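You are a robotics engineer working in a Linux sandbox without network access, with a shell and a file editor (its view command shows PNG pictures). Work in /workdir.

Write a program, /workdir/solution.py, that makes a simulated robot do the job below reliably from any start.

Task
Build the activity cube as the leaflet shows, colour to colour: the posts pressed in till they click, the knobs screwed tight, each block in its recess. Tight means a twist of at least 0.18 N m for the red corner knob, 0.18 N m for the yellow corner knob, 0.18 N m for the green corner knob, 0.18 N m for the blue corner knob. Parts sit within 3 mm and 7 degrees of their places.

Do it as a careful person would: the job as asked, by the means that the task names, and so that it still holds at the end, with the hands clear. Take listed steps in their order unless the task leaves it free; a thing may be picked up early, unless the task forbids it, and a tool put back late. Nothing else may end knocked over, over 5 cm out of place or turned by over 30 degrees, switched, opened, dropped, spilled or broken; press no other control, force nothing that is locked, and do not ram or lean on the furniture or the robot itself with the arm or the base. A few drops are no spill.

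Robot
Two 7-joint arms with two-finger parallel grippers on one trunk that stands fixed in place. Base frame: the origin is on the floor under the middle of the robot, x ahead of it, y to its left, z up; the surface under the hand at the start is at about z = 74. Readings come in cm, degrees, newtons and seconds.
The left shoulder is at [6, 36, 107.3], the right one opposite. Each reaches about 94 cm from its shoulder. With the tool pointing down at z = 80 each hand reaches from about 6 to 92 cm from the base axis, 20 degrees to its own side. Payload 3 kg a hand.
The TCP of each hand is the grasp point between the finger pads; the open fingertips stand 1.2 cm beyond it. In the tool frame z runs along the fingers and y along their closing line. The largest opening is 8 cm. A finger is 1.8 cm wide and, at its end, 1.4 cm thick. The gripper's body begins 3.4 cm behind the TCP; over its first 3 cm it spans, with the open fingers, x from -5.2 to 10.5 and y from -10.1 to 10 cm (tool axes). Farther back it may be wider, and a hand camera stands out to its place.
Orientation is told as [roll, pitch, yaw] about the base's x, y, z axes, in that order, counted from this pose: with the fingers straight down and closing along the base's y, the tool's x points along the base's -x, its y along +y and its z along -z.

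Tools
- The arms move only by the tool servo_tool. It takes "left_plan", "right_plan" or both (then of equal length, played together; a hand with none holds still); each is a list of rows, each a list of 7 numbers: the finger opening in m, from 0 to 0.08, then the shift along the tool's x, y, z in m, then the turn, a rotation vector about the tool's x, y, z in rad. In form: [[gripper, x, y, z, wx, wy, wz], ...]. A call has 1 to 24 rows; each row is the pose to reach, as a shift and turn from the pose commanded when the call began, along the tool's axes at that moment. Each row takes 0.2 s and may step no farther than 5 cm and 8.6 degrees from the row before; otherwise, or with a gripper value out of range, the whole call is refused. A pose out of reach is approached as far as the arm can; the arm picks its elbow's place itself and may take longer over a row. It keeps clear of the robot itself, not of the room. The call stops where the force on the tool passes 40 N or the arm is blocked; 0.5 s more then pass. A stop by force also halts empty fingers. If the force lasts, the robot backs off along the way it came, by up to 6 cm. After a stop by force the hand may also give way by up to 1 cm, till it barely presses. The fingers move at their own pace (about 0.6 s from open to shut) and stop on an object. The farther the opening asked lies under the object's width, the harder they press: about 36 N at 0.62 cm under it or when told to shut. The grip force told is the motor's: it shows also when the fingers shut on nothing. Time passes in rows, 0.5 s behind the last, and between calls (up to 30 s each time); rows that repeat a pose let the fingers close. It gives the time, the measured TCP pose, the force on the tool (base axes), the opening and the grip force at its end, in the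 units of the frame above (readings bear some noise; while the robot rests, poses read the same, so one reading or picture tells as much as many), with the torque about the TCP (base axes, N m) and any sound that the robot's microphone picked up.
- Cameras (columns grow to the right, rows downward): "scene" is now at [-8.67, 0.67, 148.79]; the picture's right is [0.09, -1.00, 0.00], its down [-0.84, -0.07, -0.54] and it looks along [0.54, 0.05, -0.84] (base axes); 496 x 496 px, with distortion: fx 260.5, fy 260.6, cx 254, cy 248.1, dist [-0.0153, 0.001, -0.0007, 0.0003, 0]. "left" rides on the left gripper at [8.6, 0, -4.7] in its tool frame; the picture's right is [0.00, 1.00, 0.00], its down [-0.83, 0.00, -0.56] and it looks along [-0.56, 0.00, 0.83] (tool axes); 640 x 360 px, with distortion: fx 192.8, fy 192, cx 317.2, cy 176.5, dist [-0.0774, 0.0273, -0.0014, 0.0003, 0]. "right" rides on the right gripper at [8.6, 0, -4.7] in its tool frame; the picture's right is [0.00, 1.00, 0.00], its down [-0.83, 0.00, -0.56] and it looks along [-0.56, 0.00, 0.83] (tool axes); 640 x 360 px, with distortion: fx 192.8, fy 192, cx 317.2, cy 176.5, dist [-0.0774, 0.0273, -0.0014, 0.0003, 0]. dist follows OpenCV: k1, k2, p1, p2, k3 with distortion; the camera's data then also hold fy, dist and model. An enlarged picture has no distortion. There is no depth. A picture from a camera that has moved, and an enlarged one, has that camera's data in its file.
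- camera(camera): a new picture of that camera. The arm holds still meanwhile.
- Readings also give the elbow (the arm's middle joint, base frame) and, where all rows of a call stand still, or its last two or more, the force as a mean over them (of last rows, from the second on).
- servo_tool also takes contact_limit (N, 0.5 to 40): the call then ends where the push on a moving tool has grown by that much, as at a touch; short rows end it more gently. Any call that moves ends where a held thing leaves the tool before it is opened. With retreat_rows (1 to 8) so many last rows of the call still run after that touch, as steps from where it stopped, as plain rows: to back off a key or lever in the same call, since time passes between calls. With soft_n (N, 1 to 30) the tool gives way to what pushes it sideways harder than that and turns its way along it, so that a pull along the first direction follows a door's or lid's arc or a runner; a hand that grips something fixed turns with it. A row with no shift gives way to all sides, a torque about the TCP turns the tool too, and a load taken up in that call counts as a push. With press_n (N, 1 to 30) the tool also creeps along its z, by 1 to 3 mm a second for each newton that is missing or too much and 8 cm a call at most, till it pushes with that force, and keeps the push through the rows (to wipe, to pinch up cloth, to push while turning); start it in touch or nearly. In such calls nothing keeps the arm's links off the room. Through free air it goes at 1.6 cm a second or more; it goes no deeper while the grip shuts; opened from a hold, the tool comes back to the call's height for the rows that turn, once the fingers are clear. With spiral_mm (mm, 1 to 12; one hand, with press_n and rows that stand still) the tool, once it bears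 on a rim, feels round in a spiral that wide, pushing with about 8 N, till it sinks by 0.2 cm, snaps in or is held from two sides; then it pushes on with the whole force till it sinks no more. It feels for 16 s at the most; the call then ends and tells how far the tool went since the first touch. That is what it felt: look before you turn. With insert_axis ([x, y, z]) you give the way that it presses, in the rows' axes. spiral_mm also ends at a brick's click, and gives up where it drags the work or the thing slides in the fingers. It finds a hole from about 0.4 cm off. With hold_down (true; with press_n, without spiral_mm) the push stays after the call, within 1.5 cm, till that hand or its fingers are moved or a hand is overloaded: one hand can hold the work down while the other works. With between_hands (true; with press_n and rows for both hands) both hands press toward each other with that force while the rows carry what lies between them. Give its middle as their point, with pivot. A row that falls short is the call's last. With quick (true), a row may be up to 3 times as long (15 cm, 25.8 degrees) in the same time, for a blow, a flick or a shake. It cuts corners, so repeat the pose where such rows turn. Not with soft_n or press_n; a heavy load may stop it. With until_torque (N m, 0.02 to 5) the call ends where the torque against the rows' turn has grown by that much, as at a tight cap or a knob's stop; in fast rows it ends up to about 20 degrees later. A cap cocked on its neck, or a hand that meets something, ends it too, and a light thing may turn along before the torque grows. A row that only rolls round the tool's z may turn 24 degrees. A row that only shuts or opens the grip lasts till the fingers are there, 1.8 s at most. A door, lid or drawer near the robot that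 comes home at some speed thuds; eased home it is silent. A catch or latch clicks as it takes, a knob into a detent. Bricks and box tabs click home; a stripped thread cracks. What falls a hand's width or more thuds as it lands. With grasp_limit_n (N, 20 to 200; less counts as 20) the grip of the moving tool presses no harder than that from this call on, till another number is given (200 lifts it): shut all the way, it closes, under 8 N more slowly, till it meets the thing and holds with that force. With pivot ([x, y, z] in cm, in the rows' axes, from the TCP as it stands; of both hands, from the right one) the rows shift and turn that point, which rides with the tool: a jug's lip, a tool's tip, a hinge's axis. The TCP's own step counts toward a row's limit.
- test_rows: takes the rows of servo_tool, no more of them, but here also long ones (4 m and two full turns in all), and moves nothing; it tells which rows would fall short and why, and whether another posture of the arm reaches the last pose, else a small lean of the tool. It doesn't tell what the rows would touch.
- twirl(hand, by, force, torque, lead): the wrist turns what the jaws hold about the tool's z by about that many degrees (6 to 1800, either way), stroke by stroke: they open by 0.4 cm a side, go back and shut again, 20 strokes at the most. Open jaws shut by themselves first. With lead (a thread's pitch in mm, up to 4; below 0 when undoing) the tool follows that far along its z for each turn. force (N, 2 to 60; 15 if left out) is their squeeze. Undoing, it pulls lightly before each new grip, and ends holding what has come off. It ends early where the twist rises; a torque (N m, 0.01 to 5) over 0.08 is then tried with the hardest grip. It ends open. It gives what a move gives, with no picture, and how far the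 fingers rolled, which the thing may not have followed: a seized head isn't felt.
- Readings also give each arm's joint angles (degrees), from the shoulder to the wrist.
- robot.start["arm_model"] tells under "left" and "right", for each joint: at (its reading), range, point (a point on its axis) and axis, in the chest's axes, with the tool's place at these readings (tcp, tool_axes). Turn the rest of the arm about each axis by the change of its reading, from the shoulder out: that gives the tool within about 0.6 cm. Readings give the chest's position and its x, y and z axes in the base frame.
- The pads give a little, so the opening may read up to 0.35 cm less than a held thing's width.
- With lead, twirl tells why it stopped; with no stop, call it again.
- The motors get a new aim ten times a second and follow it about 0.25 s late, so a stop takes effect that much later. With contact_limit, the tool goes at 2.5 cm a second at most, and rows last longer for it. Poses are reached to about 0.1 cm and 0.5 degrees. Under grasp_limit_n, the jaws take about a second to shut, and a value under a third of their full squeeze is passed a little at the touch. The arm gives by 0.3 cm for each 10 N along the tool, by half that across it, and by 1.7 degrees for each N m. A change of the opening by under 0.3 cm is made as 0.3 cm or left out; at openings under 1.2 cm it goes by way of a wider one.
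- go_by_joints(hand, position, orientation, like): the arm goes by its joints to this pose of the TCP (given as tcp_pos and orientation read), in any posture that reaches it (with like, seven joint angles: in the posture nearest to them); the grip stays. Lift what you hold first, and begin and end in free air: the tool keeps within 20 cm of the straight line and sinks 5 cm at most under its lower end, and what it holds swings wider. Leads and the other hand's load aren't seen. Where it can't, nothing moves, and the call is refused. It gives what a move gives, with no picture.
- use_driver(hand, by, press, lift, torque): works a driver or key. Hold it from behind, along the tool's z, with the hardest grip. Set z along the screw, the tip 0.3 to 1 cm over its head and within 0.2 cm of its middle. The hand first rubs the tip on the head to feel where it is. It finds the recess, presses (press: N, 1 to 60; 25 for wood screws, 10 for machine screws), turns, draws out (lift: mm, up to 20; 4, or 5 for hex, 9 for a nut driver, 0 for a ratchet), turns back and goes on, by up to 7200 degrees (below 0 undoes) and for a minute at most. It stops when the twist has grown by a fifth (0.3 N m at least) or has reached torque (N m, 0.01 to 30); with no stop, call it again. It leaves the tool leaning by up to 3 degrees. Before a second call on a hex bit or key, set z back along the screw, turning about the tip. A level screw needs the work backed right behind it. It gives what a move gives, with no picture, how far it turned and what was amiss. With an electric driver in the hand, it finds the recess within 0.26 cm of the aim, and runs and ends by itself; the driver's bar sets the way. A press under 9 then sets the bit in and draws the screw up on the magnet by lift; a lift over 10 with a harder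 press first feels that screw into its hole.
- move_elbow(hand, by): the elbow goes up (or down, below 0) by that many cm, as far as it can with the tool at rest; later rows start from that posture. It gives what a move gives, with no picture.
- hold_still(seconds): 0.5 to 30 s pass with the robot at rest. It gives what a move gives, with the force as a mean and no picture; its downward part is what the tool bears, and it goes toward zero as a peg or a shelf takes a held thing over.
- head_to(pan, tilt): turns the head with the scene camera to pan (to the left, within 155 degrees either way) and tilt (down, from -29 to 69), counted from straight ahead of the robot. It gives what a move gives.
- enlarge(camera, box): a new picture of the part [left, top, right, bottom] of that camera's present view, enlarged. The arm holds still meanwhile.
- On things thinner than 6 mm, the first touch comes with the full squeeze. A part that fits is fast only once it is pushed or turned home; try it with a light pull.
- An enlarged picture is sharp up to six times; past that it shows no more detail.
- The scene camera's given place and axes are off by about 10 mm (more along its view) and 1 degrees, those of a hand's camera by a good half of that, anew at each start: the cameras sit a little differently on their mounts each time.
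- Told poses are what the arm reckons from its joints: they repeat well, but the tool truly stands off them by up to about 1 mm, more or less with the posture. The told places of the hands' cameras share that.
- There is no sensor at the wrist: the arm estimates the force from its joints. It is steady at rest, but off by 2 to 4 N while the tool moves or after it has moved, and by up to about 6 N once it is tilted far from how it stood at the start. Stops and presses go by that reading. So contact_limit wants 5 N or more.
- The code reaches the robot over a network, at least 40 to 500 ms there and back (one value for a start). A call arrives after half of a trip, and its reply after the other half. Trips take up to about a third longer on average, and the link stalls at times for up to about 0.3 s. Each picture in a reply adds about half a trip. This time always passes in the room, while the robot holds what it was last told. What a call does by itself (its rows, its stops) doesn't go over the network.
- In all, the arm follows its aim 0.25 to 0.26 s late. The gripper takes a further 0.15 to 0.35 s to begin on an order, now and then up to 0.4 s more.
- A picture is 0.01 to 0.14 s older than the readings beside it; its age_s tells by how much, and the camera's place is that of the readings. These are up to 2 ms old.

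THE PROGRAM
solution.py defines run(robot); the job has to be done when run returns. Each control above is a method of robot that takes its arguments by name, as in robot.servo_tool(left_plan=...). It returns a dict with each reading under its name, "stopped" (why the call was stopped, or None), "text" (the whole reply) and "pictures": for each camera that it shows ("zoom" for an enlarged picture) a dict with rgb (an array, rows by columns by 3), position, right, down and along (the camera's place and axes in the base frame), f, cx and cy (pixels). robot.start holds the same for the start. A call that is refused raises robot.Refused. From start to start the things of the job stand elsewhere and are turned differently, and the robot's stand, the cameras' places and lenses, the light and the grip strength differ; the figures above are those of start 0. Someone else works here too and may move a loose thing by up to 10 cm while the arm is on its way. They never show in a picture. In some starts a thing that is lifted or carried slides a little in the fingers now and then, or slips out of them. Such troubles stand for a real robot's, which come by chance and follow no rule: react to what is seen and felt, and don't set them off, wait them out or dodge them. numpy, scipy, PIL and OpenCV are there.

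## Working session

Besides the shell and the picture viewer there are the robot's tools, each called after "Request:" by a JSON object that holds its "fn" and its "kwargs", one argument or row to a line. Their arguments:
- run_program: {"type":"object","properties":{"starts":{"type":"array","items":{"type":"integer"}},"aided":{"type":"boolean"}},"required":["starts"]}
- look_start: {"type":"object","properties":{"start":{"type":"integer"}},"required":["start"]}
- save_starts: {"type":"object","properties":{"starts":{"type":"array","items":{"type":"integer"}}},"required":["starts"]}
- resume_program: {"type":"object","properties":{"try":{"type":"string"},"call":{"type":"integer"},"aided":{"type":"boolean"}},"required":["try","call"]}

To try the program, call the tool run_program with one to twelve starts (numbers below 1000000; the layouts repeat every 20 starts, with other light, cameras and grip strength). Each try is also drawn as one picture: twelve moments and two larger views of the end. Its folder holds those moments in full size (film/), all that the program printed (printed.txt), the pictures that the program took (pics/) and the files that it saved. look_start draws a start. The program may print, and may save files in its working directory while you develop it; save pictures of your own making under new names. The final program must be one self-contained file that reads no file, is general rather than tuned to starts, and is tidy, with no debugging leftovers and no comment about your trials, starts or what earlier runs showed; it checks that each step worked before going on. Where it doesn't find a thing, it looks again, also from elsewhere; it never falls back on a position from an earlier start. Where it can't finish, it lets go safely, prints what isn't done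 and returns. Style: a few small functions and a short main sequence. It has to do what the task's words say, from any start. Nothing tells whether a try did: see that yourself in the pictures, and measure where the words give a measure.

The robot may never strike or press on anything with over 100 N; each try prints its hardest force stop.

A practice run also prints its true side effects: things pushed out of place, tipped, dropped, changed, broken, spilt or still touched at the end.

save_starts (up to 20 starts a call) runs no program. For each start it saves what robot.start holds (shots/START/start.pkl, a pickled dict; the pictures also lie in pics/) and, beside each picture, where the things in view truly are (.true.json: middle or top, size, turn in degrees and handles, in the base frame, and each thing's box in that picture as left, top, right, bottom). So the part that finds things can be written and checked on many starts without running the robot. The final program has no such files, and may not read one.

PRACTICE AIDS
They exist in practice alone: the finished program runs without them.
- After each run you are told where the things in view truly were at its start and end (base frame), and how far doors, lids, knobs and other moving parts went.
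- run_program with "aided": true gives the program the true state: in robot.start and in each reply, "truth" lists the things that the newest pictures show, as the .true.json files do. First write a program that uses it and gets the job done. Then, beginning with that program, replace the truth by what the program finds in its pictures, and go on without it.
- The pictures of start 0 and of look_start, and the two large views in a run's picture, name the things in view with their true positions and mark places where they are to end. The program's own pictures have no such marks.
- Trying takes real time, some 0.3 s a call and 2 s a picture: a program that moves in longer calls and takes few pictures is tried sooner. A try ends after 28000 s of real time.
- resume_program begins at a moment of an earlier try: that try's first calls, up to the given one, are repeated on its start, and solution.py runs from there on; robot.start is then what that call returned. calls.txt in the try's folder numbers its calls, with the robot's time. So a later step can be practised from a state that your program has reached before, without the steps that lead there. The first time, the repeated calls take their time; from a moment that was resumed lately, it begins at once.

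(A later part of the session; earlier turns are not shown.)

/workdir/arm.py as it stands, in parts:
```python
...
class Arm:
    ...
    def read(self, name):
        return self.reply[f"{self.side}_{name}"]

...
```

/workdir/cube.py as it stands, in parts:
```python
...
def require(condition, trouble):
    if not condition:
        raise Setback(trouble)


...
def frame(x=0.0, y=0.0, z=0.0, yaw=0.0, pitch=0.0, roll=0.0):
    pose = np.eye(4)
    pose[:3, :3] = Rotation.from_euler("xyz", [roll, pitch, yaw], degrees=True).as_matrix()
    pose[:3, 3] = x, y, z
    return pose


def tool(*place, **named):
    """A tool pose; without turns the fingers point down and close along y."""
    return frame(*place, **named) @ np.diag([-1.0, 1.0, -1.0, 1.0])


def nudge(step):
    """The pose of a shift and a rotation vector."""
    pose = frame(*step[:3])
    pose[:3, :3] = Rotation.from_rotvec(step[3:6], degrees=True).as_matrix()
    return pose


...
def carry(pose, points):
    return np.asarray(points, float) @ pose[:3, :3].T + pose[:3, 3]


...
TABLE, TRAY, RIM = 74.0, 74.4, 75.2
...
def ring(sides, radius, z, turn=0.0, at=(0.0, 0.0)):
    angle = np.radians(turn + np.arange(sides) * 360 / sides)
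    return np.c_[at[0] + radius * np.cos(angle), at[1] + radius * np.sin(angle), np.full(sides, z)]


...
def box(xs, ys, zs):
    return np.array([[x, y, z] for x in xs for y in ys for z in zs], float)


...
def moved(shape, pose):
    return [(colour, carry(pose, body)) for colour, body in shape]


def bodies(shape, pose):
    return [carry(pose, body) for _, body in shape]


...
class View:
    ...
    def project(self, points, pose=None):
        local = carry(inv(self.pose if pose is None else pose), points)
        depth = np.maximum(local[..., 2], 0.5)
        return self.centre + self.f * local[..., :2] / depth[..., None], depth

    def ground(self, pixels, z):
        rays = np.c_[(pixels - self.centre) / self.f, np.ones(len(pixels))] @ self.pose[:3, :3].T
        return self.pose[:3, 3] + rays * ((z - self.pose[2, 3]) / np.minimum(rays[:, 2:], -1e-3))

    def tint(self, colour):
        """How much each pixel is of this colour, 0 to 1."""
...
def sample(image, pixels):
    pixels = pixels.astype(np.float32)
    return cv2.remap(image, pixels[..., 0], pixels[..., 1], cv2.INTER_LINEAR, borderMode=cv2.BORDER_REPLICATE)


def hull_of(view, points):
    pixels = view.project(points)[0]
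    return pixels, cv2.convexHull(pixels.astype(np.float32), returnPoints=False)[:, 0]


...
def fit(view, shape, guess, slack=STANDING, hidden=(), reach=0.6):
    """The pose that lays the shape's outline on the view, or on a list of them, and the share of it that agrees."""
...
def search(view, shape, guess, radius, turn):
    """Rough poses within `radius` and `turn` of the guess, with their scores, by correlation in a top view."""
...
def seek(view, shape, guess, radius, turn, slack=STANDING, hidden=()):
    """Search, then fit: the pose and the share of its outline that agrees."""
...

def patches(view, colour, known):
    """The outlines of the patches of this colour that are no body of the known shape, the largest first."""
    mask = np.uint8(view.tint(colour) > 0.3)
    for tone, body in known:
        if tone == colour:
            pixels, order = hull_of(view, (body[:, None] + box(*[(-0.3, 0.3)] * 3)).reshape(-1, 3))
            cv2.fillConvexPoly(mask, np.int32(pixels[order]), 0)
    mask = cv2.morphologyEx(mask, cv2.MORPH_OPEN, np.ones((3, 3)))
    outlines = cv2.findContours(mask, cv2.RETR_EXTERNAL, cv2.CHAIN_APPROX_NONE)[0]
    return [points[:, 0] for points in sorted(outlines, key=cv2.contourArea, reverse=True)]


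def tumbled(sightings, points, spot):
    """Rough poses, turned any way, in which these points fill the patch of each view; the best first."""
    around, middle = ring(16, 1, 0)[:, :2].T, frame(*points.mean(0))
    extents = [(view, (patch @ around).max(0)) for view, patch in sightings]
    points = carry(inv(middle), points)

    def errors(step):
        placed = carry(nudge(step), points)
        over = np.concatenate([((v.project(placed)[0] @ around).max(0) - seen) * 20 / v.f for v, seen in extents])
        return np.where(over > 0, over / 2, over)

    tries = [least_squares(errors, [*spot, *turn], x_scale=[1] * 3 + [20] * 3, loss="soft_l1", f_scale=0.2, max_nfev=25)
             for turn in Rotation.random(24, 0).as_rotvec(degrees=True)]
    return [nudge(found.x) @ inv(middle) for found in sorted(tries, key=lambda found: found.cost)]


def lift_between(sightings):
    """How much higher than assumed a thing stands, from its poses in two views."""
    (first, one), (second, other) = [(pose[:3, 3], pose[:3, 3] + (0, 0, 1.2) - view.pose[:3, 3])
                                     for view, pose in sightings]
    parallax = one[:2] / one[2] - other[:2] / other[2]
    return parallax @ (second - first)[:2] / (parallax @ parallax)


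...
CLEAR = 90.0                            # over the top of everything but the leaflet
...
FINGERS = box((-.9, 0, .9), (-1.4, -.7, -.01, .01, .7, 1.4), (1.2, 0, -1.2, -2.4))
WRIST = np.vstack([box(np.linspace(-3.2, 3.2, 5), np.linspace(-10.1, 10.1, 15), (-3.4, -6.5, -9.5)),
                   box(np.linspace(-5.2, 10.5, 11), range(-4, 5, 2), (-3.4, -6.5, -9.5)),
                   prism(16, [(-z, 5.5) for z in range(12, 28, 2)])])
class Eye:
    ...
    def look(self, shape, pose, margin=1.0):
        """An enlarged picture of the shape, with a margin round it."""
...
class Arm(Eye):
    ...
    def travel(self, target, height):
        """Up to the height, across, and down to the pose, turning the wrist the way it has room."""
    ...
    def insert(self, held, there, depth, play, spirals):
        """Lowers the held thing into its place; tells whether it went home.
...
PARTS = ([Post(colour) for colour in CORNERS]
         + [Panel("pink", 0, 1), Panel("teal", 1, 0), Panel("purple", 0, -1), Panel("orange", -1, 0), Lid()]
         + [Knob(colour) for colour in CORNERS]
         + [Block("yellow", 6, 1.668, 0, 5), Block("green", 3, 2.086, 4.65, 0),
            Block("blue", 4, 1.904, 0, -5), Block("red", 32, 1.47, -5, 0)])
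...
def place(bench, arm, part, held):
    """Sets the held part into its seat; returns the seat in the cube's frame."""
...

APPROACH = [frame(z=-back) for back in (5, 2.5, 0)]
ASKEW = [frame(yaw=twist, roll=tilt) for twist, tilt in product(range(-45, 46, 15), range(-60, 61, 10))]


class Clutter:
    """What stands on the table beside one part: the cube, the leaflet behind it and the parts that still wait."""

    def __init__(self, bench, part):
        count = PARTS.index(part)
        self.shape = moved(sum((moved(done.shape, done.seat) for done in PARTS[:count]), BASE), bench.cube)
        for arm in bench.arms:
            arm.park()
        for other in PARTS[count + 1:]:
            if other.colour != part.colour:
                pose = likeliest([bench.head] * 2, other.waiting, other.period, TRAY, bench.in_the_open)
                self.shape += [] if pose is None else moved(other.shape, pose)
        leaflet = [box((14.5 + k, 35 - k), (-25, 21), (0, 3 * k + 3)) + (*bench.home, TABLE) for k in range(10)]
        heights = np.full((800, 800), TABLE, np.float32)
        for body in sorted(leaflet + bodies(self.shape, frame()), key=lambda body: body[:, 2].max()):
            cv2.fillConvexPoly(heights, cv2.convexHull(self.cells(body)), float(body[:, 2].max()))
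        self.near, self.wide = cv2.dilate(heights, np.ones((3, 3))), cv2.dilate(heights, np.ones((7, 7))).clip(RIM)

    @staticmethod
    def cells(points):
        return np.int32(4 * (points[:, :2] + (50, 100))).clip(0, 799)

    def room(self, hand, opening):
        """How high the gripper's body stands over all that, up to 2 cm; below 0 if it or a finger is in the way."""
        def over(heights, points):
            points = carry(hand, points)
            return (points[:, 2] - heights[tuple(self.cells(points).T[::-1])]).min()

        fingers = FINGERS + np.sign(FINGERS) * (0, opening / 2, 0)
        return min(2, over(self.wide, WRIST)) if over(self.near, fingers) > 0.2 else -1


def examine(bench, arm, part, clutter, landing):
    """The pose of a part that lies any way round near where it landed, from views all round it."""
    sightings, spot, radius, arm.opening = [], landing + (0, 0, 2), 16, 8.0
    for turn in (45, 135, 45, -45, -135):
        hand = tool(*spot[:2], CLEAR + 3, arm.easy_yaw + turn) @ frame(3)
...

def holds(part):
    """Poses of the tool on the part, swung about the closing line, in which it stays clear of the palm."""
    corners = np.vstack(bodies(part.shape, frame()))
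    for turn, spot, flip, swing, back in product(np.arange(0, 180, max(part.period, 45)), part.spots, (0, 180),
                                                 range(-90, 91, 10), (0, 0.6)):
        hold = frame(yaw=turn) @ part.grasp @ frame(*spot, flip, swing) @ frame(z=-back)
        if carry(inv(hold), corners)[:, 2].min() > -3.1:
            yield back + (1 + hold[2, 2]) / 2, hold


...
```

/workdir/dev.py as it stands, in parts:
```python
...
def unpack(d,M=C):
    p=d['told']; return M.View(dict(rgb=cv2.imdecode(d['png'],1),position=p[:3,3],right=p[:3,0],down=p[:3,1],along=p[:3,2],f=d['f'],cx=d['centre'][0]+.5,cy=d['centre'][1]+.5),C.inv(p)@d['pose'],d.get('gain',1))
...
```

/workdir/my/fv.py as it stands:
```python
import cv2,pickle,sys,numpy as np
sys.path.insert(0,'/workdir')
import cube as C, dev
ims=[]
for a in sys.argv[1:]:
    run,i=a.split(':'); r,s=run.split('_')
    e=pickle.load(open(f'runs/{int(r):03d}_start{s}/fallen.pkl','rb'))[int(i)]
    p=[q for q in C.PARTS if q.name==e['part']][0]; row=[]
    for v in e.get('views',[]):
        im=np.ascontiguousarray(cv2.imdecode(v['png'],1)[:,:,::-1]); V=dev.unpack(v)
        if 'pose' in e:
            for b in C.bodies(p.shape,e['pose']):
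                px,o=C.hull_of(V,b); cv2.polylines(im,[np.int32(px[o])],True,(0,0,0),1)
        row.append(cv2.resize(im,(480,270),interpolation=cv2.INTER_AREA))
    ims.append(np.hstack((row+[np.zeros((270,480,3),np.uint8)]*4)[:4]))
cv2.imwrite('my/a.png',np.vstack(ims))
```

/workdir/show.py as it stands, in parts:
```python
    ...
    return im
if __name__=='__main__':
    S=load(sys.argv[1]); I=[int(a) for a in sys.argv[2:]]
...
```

View /workdir/my/a.png

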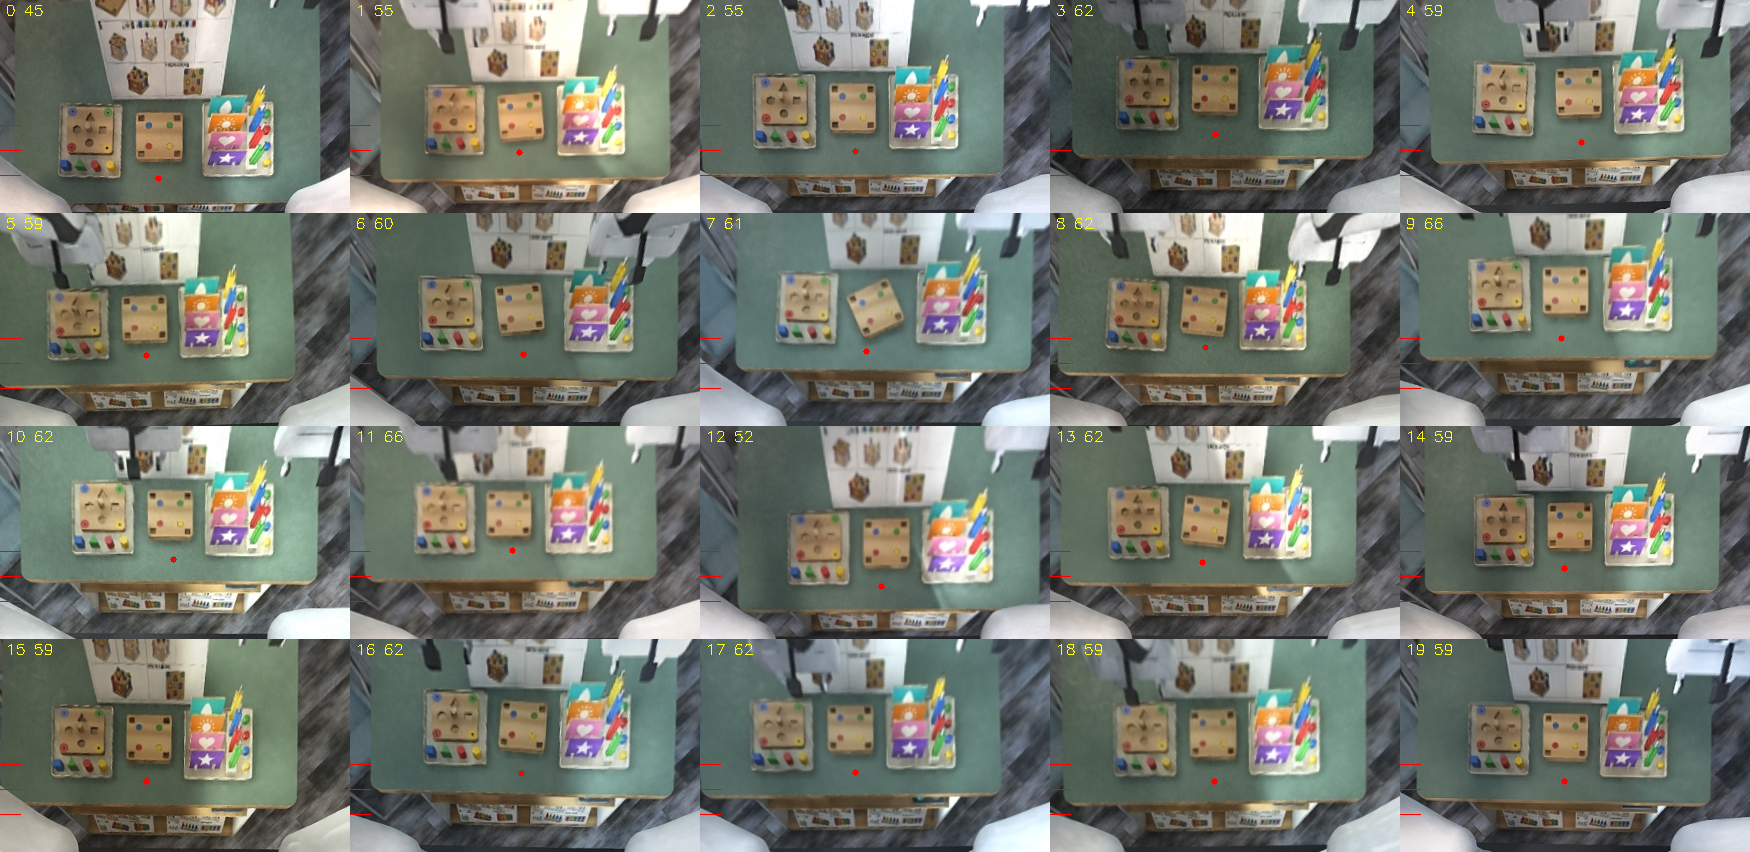

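```bash
cd /workdir
cat > my/offp.py <<'E'
import sys,pickle,glob,time; sys.path.insert(0,'/workdir')
import numpy as np, cube as C, dev
from cube import *
def load(a):
    run,i=a.split(':'); r,s=run.split('_')
    return pickle.load(open(f'runs/{int(r):03d}_start{s}/fallen.pkl','rb'))[int(i)]
def sightings(e,p):
    views=[dev.unpack(v) for v in e['views']]; spot=e['spot']
    return [(v,[q for q in patches(v,p.colour,e['shape']) if norm(v.ground(q,spot[2]).mean(0)-spot)<8.5][0]) for v in views]
if __name__=='__main__':
  ims=[]
  for a in sys.argv[1:]:
    e=load(a); p=[q for q in PARTS if q.name==e['part']][0]; s=sightings(e,p); views=[v for v,_ in s]
    points = np.vstack([body for colour, body in p.shape if colour == p.colour]); hidden=bodies(e['shape'],frame())
    rough=tumbled(s,points,e['spot'])[:6]
    found=[fit(views,p.shape,r,(1,1,1,10,10,10),hidden) for r in rough]
    print(a,e['part'],e['spot'].round(1),[(int(np.degrees(np.arccos(r[2,2]))),int(np.degrees(np.arccos(f[0][2,2]))),round(f[1],2)) for r,f in zip(rough,found)])
    best=max(found,key=lambda f:f[1])[0]; row=[]
    for (V,patch),v in zip(s,e['views']):
        im=np.ascontiguousarray(cv2.imdecode(v['png'],1)[:,:,::-1]); cv2.polylines(im,[patch],True,(0,255,0),1)
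        for b in bodies(p.shape,best):
            px,o=hull_of(V,b); cv2.polylines(im,[np.int32(px[o])],True,(0,0,0),1)
        for c,b in e['shape']:
            if c is None: px,o=hull_of(V,b); cv2.polylines(im,[np.int32(px[o])],True,(255,0,0),1)
        row.append(cv2.resize(im,(480,270),interpolation=cv2.INTER_AREA))
    ims.append(np.hstack((row+[np.zeros((270,480,3),np.uint8)]*4)[:4]))
  cv2.imwrite('my/a.png',np.vstack(ims))
E
python my/offp.py 35_15:2 35_18:21 35_14:10 35_18:14 35_18:9
```

```text
35_15:2 pink panel [52.  -9.  76.4] [(78, 74, 0.16), (99, 89, 0.1), (98, 91, 0.08), (82, 79, 0.16), (96, 88, 0.07), (83, 86, 0.08)]
35_18:21 purple panel [ 45.1 -16.2  76.4] [(46, 44, 0.15), (46, 45, 0.15), (132, 133, 0.16), (46, 43, 0.14), (133, 133, 0.2), (134, 132, 0.19)]
35_14:10 orange panel [ 59.4 -21.5  76.4] [(36, 37, 0.11), (36, 36, 0.12), (143, 131, 0.54), (143, 131, 0.54), (36, 37, 0.14), (143, 131, 0.54)]
35_18:14 pink panel [ 53.5 -12.3  76.4] [(106, 98, 0.11), (105, 98, 0.09), (105, 97, 0.11), (105, 97, 0.11), (74, 72, 0.06), (105, 99, 0.11)]
35_18:9 red post [ 61.2 -32.   76.4] [(178, 163, 0.28), (178, 163, 0.28), (1, 15, 0.12), (178, 168, 0.25), (178, 163, 0.29), (1, 3, 0.07)]
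```

View /workdir/my/a.png

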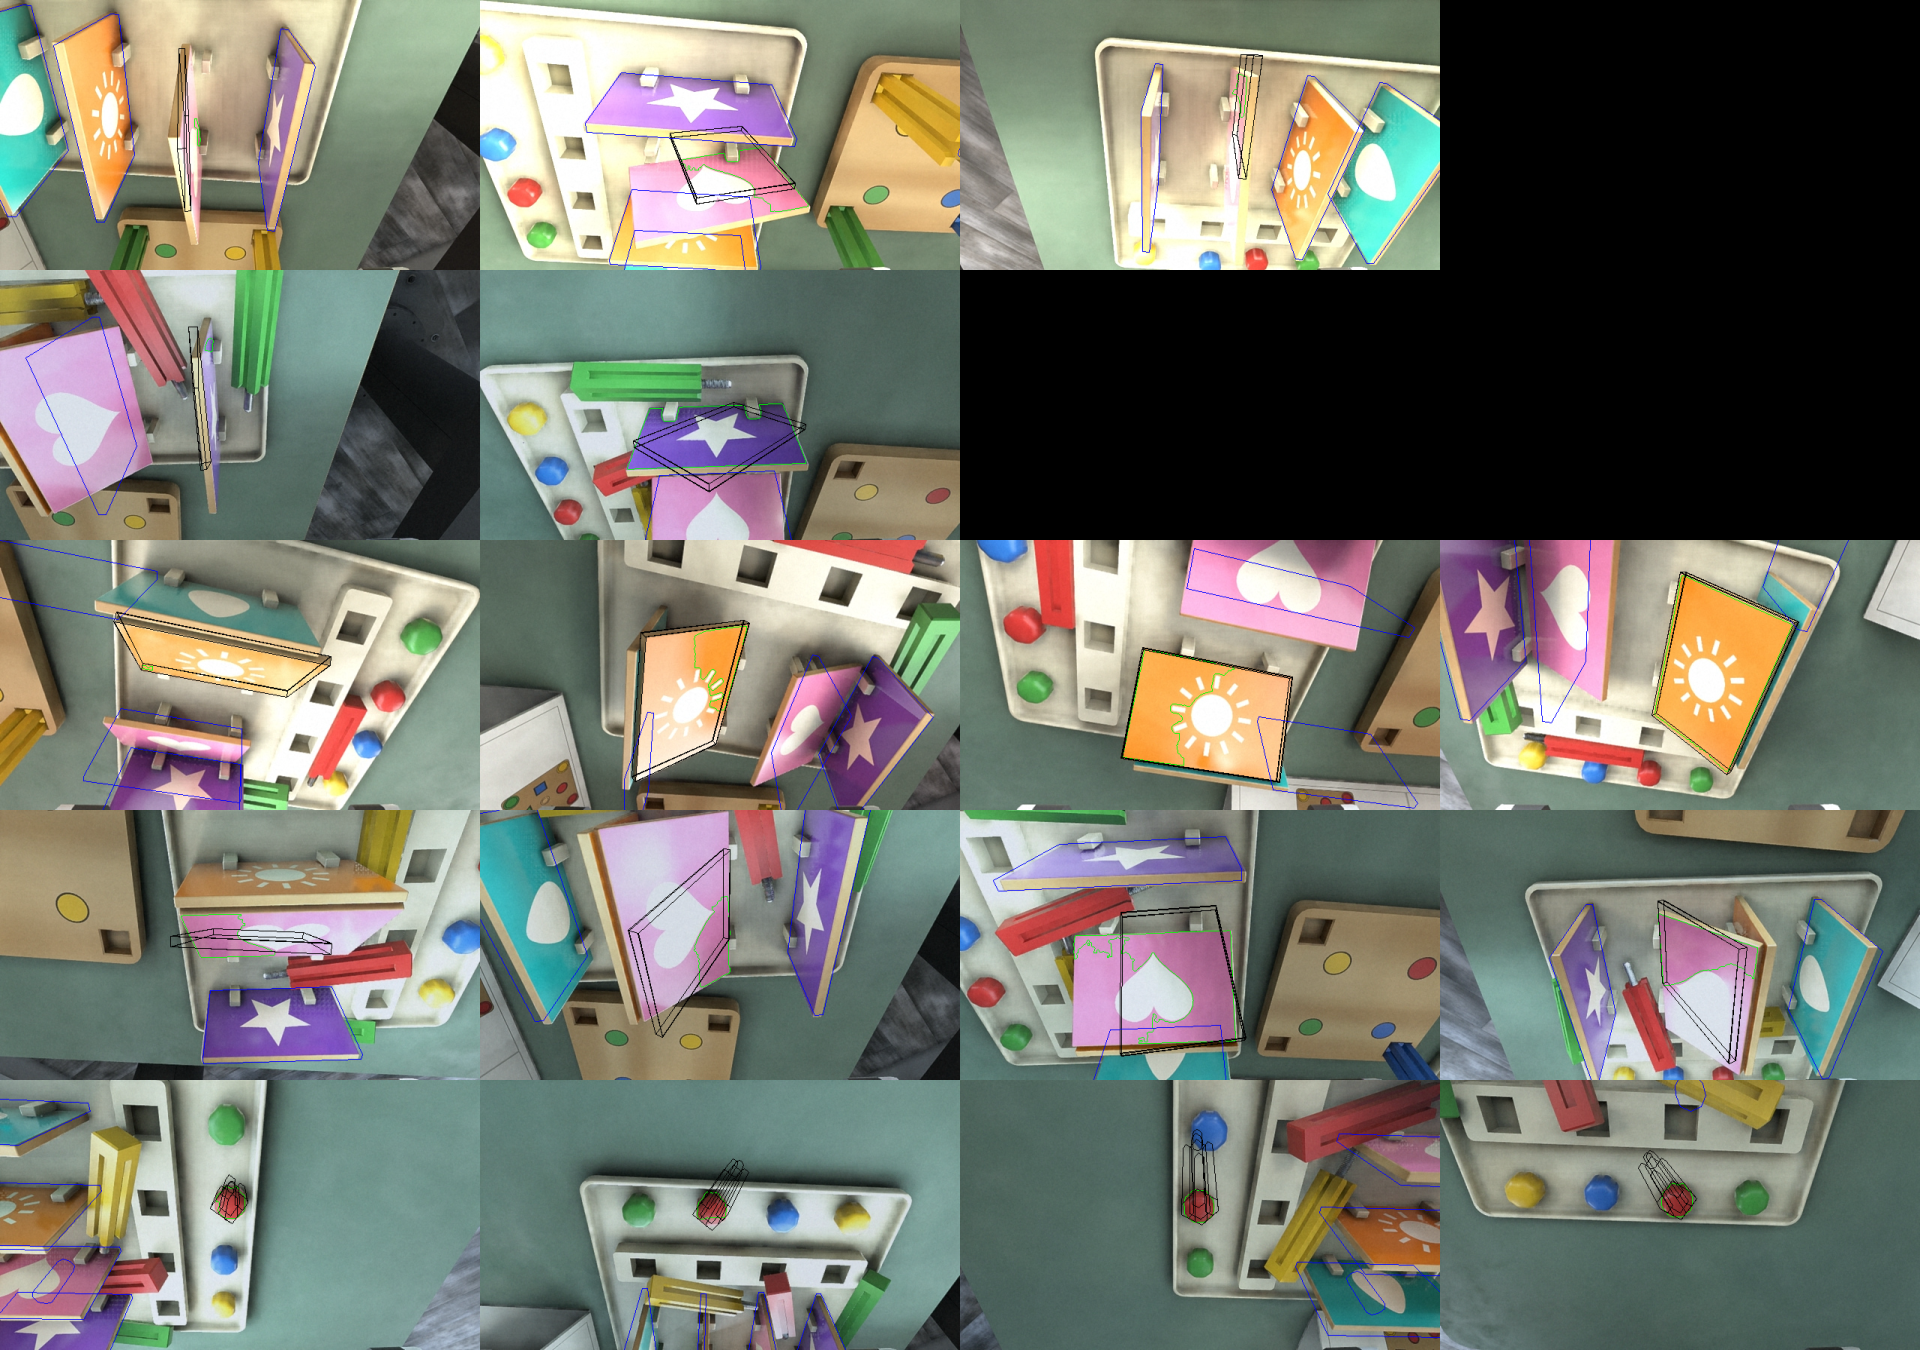

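```bash
cd /workdir && python - <<'E'
s=open('cube.py').read()
a=s.index('def patches('); b=s.index('def lift_between(')
s=s[:a]+'''def patches(view, colour, known):
    """The outlines of the patches of this colour that are no body of the known shape."""
    mask = np.uint8(view.tint(colour) > 0.22)
    for tone, body in known:
        if tone == colour:
            pixels, order = hull_of(view, (body[:, None] + box(*[(-0.3, 0.3)] * 3)).reshape(-1, 3))
            cv2.fillConvexPoly(mask, np.int32(pixels[order]), 0)
    mask = cv2.morphologyEx(mask, cv2.MORPH_OPEN, np.ones((5, 5)))
    return [points[:, 0] for points in cv2.findContours(mask, cv2.RETR_EXTERNAL, cv2.CHAIN_APPROX_NONE)[0]]


def tumbled(sightings, points, spot):
    """Rough poses, turned any way, in which these points cover the patch of each view; the best first."""
    around, middle = ring(16, 1, 0)[:, :2].T, frame(*points.mean(0))
    extents = [(view, (patch @ around).max(0)) for view, patch in sightings]
    points = carry(inv(middle), points)

    def errors(step):
        placed = carry(nudge(step), points)
        over = np.concatenate([((v.project(placed)[0] @ around).max(0) - seen) * 20 / v.f for v, seen in extents])
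        return np.r_[np.where(over > 0, 0.3 * np.tanh(over), over), min(0, placed[:, 2].min() - TABLE)]

    tries = [least_squares(errors, [*spot, *turn], x_scale=[1] * 3 + [20] * 3, loss="soft_l1", f_scale=0.2, max_nfev=30)
             for turn in Rotation.random(32, 0).as_rotvec(degrees=True)]
    distinct = {round(found.cost, 2): found.x for found in tries}
    return [nudge(distinct[cost]) @ inv(middle) for cost in sorted(distinct)]


'''+s[b:]
a=s.index('APPROACH = ['); b=s.index('def holds(')
s=s[:a]+'''APPROACH = [frame(z=-back) for back in (5, 2.5, 0)]
ASKEW = [frame(z=0.6) @ frame(yaw=twist, roll=tilt) @ frame(z=-0.6)
         for twist, tilt in product(range(-45, 46, 15), range(-70, 71, 10))]


def look_round(bench, arm, spot):
    """Wide views of the spot from four sides."""
    views, arm.opening = [], 8.0
    for turn in (135, 45, -45, -135):
        hand = tool(*spot[:2], CLEAR + 3, arm.easy_yaw + turn) @ frame(3)
        with suppress(Setback):
            arm.travel(frame(min(0, bench.home[0] + 9 - hand[0, 3])) @ hand, CLEAR + 3)
            views.append(arm.look([(None, box(*[(-4, 4)] * 3))], frame(*spot), 9))
    return views


def neighbours(part, views, spot):
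    """The shape of the later parts that the views show waiting near the spot."""
    shape = []
    for other in PARTS[PARTS.index(part) + 1:]:
        turn = min(other.period / 2, 60) if other.loose and other.period < 360 else 15
        roughs = [(*next(search(view, other.waiting, frame(*spot[:2], TRAY), 22, turn)), view) for view in views]
        found = [seek(view, other.waiting, rough, 2, 5) for rough, score, view in roughs if score > 0.04]
        pose, share = max(found, key=lambda f: f[1], default=(None, 0))
        if share > (0.75 if other.colour == part.colour else 0.4):
            shape += moved(other.shape, pose)
    return shape


def stud_shows(views, pose):
    """How much the pictures differ from their surroundings where a post in this pose has its stud."""
    contrast = 0
    for view in views:
        line, depth = view.project(carry(pose, box((0,), (0,), np.linspace(10.3, 11.7, 8))))
        across = (line[-1] - line[0])[::-1] * (1, -1)
        across *= view.f / depth.mean() / (norm(across) + 1e-9)
        strip = sample(view.rgb, line[:, None] + np.array([-0.85, -0.3, 0, 0.3, 0.85])[:, None] * across)
        contrast += np.minimum(*[norm(strip[:, 1:4] - strip[:, [k]], axis=2).max(1) for k in (0, 4)]).mean()
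    return contrast


def pose_among(part, views, known, landing):
    """The pose of a part that lies any way round near where it landed, and the share of its outline that agrees."""
    found = [(view, patch, view.ground(patch, TRAY + 3)) for view in views for patch in patches(view, part.colour, known)]
    found = [(view, patch, at.mean(0), cv2.contourArea(np.float32(at[:, :2]))) for view, patch, at in found
             if norm(at.mean(0) - landing) < 17]
    require(found, "it is not to be seen")
    spot = max(found, key=lambda f: f[3])[2]
    points = np.vstack([body for colour, body in part.shape if colour == part.colour])
    near = {view: [patch for seen, patch, at, _ in found if seen is view and norm(at - spot) < 3 + np.ptp(points) / 2]
            for view in views}
    roughs = tumbled([(view, np.vstack(near[view])) for view in views if near[view]], points, spot)[:8]
    hidden = bodies(known, frame())
    pose, share = max((fit(views, part.shape, rough, (1, 1, 1, 10, 10, 10), hidden) for rough in roughs), key=lambda f: f[1])
    ends = pose, pose @ frame(z=points[:, 2].max(), roll=180)
    if isinstance(part, Post):
        return max(ends, key=lambda end: stud_shows(views, end)), share
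    return min(ends, key=lambda end: norm(end[:3, 3] - landing) + 2 * end[2, 3]), share


class Clutter:
    """The heights of what stands on the table: the known shape, and the leaflet behind the cube's first place."""

    def __init__(self, known, home):
        leaflet = [box((14.5 + k, 35 - k), (-25, 21), (0, 3 * k + 3)) + (*home, TABLE) for k in range(10)]
        heights = np.full((800, 800), TABLE, np.float32)
        for body in sorted(leaflet + bodies(known, frame()), key=lambda body: body[:, 2].max()):
            cv2.fillConvexPoly(heights, cv2.convexHull(self.cells(body)), float(body[:, 2].max()))
        self.near, self.wide = cv2.dilate(heights, np.ones((3, 3))), cv2.dilate(heights, np.ones((7, 7))).clip(RIM)

    @staticmethod
    def cells(points):
        return np.int32(4 * (points[:, :2] + (50, 100))).clip(0, 799)

    def room(self, hand, opening):
        """How high the gripper's body stands over all that, up to 2 cm; below 0 if it or a finger is in the way."""
        def over(heights, points):
            points = carry(hand, points)
            return (points[:, 2] - heights[tuple(self.cells(points).T[::-1])]).min()

        fingers = FINGERS + np.sign(FINGERS) * (0, opening / 2, 0)
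        return min(2, over(self.wide, WRIST)) if over(self.near, fingers) > 0.2 else -1


'''+s[b:]
open('cube.py','w').write(s)
E
cat > my/offq.py <<'E'
import sys,pickle,glob,time; sys.path.insert(0,'/workdir')
import numpy as np, cube as C, dev
from cube import *
def load(a):
    run,i=a.split(':'); r,s=run.split('_')
    return pickle.load(open(f'runs/{int(r):03d}_start{s}/fallen.pkl','rb'))[int(i)]
ALL=list(PARTS)
ims=[]
for a in sys.argv[1:]:
    e=load(a); p=[q for q in ALL if q.name==e['part']][0]; views=[dev.unpack(v) for v in e['views']]
    C.PARTS[:]=[p]+[q for q in ALL[:13] if q is not p and not isinstance(q,Lid)]
    t0=time.time(); known=e['shape'][:5]+neighbours(p,views,e['landing']); t1=time.time()
    try: pose,share=pose_among(p,views,known,e['landing'])
    except Setback as x: print(a,x); continue
    own=np.vstack([x for _,x in p.shape])
    ends=pose,pose@frame(z=9.63,roll=180)
    print(a,e['part'],carry(pose,(own.min(0)+own.max(0))/2).round(1),int(np.degrees(np.arccos(pose[2,2]))),round(share,2),[round(stud_shows(views,x)) for x in ends] if isinstance(p,Post) else '',round(t1-t0),round(time.time()-t1))
    row=[]
    for V,v in zip(views,e['views']):
        im=np.ascontiguousarray(cv2.imdecode(v['png'],1)[:,:,::-1]); cv2.polylines(im,patches(V,p.colour,known),True,(0,255,0),1)
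        for b in bodies(p.shape,pose):
            px,o=hull_of(V,b); cv2.polylines(im,[np.int32(px[o])],True,(0,0,0),1)
        for c,b in known:
            if c is None or len(b)==40: px,o=hull_of(V,b); cv2.polylines(im,[np.int32(px[o])],True,(255,0,0),1)
        row.append(cv2.resize(im,(480,270),interpolation=cv2.INTER_AREA))
    ims.append(np.hstack((row+[np.zeros((270,480,3),np.uint8)]*4)[:4]))
cv2.imwrite('my/a.png',np.vstack(ims[:5]))
E
python my/offq.py 35_15:2 35_18:21 35_14:10 35_18:14 35_18:9 35_16:11 35_13:6 35_16:6 35_17:1 35_15:0 35_15:1 35_13:4 35_13:5 35_16:1 35_13:0 35_14:5
```

```text
35_15:2 pink panel [55.1 -9.1 80.1] 15 0.43  8 3
35_18:21 purple panel [ 47.  -16.   78.5] 0 0.95  6 2
35_14:10 orange panel [ 61.6 -20.2  79.7] 48 0.54  12 3
35_18:14 pink panel [ 56.  -15.4  79.7] 47 0.38  10 3
35_18:9 red post [ 54.5 -23.6  82.2] 12 0.62 [302, 170] 10 4
35_16:11 pink panel [ 59.4 -23.3  77.2] 90 0.45  11 3
35_13:6 red post [ 53.  -24.7  77.1] 89 0.98 [482, 69] 8 3
35_16:6 red post [ 53.6 -31.9  77.1] 89 1.0 [325, 51] 7 2
35_17:1 red post [ 53.4 -24.4  77.1] 89 0.86 [389, 53] 6 2
35_15:0 yellow post [ 75.4 -25.3  75.1] 89 0.98 [317, 64] 5 1
35_15:1 red post [ 48.9 -31.1  76.2] 104 0.92 [592, 265] 8 2
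35_13:4 green post [ 55.2 -24.2  80.5] 35 0.89 [521, 295] 10 4
35_13:5 yellow post [ 68.3 -29.6  76.8] 94 0.89 [398, 86] 7 2
35_16:1 green post [ 45.  -31.9  76. ] 104 0.97 [481, 368] 8 1
35_13:0 blue post [ 62.7 -19.2  76.3] 102 0.92 [322, 271] 10 2
35_14:5 pink panel [ 50.  -17.2  78.5] 15 0.9  5 2
```

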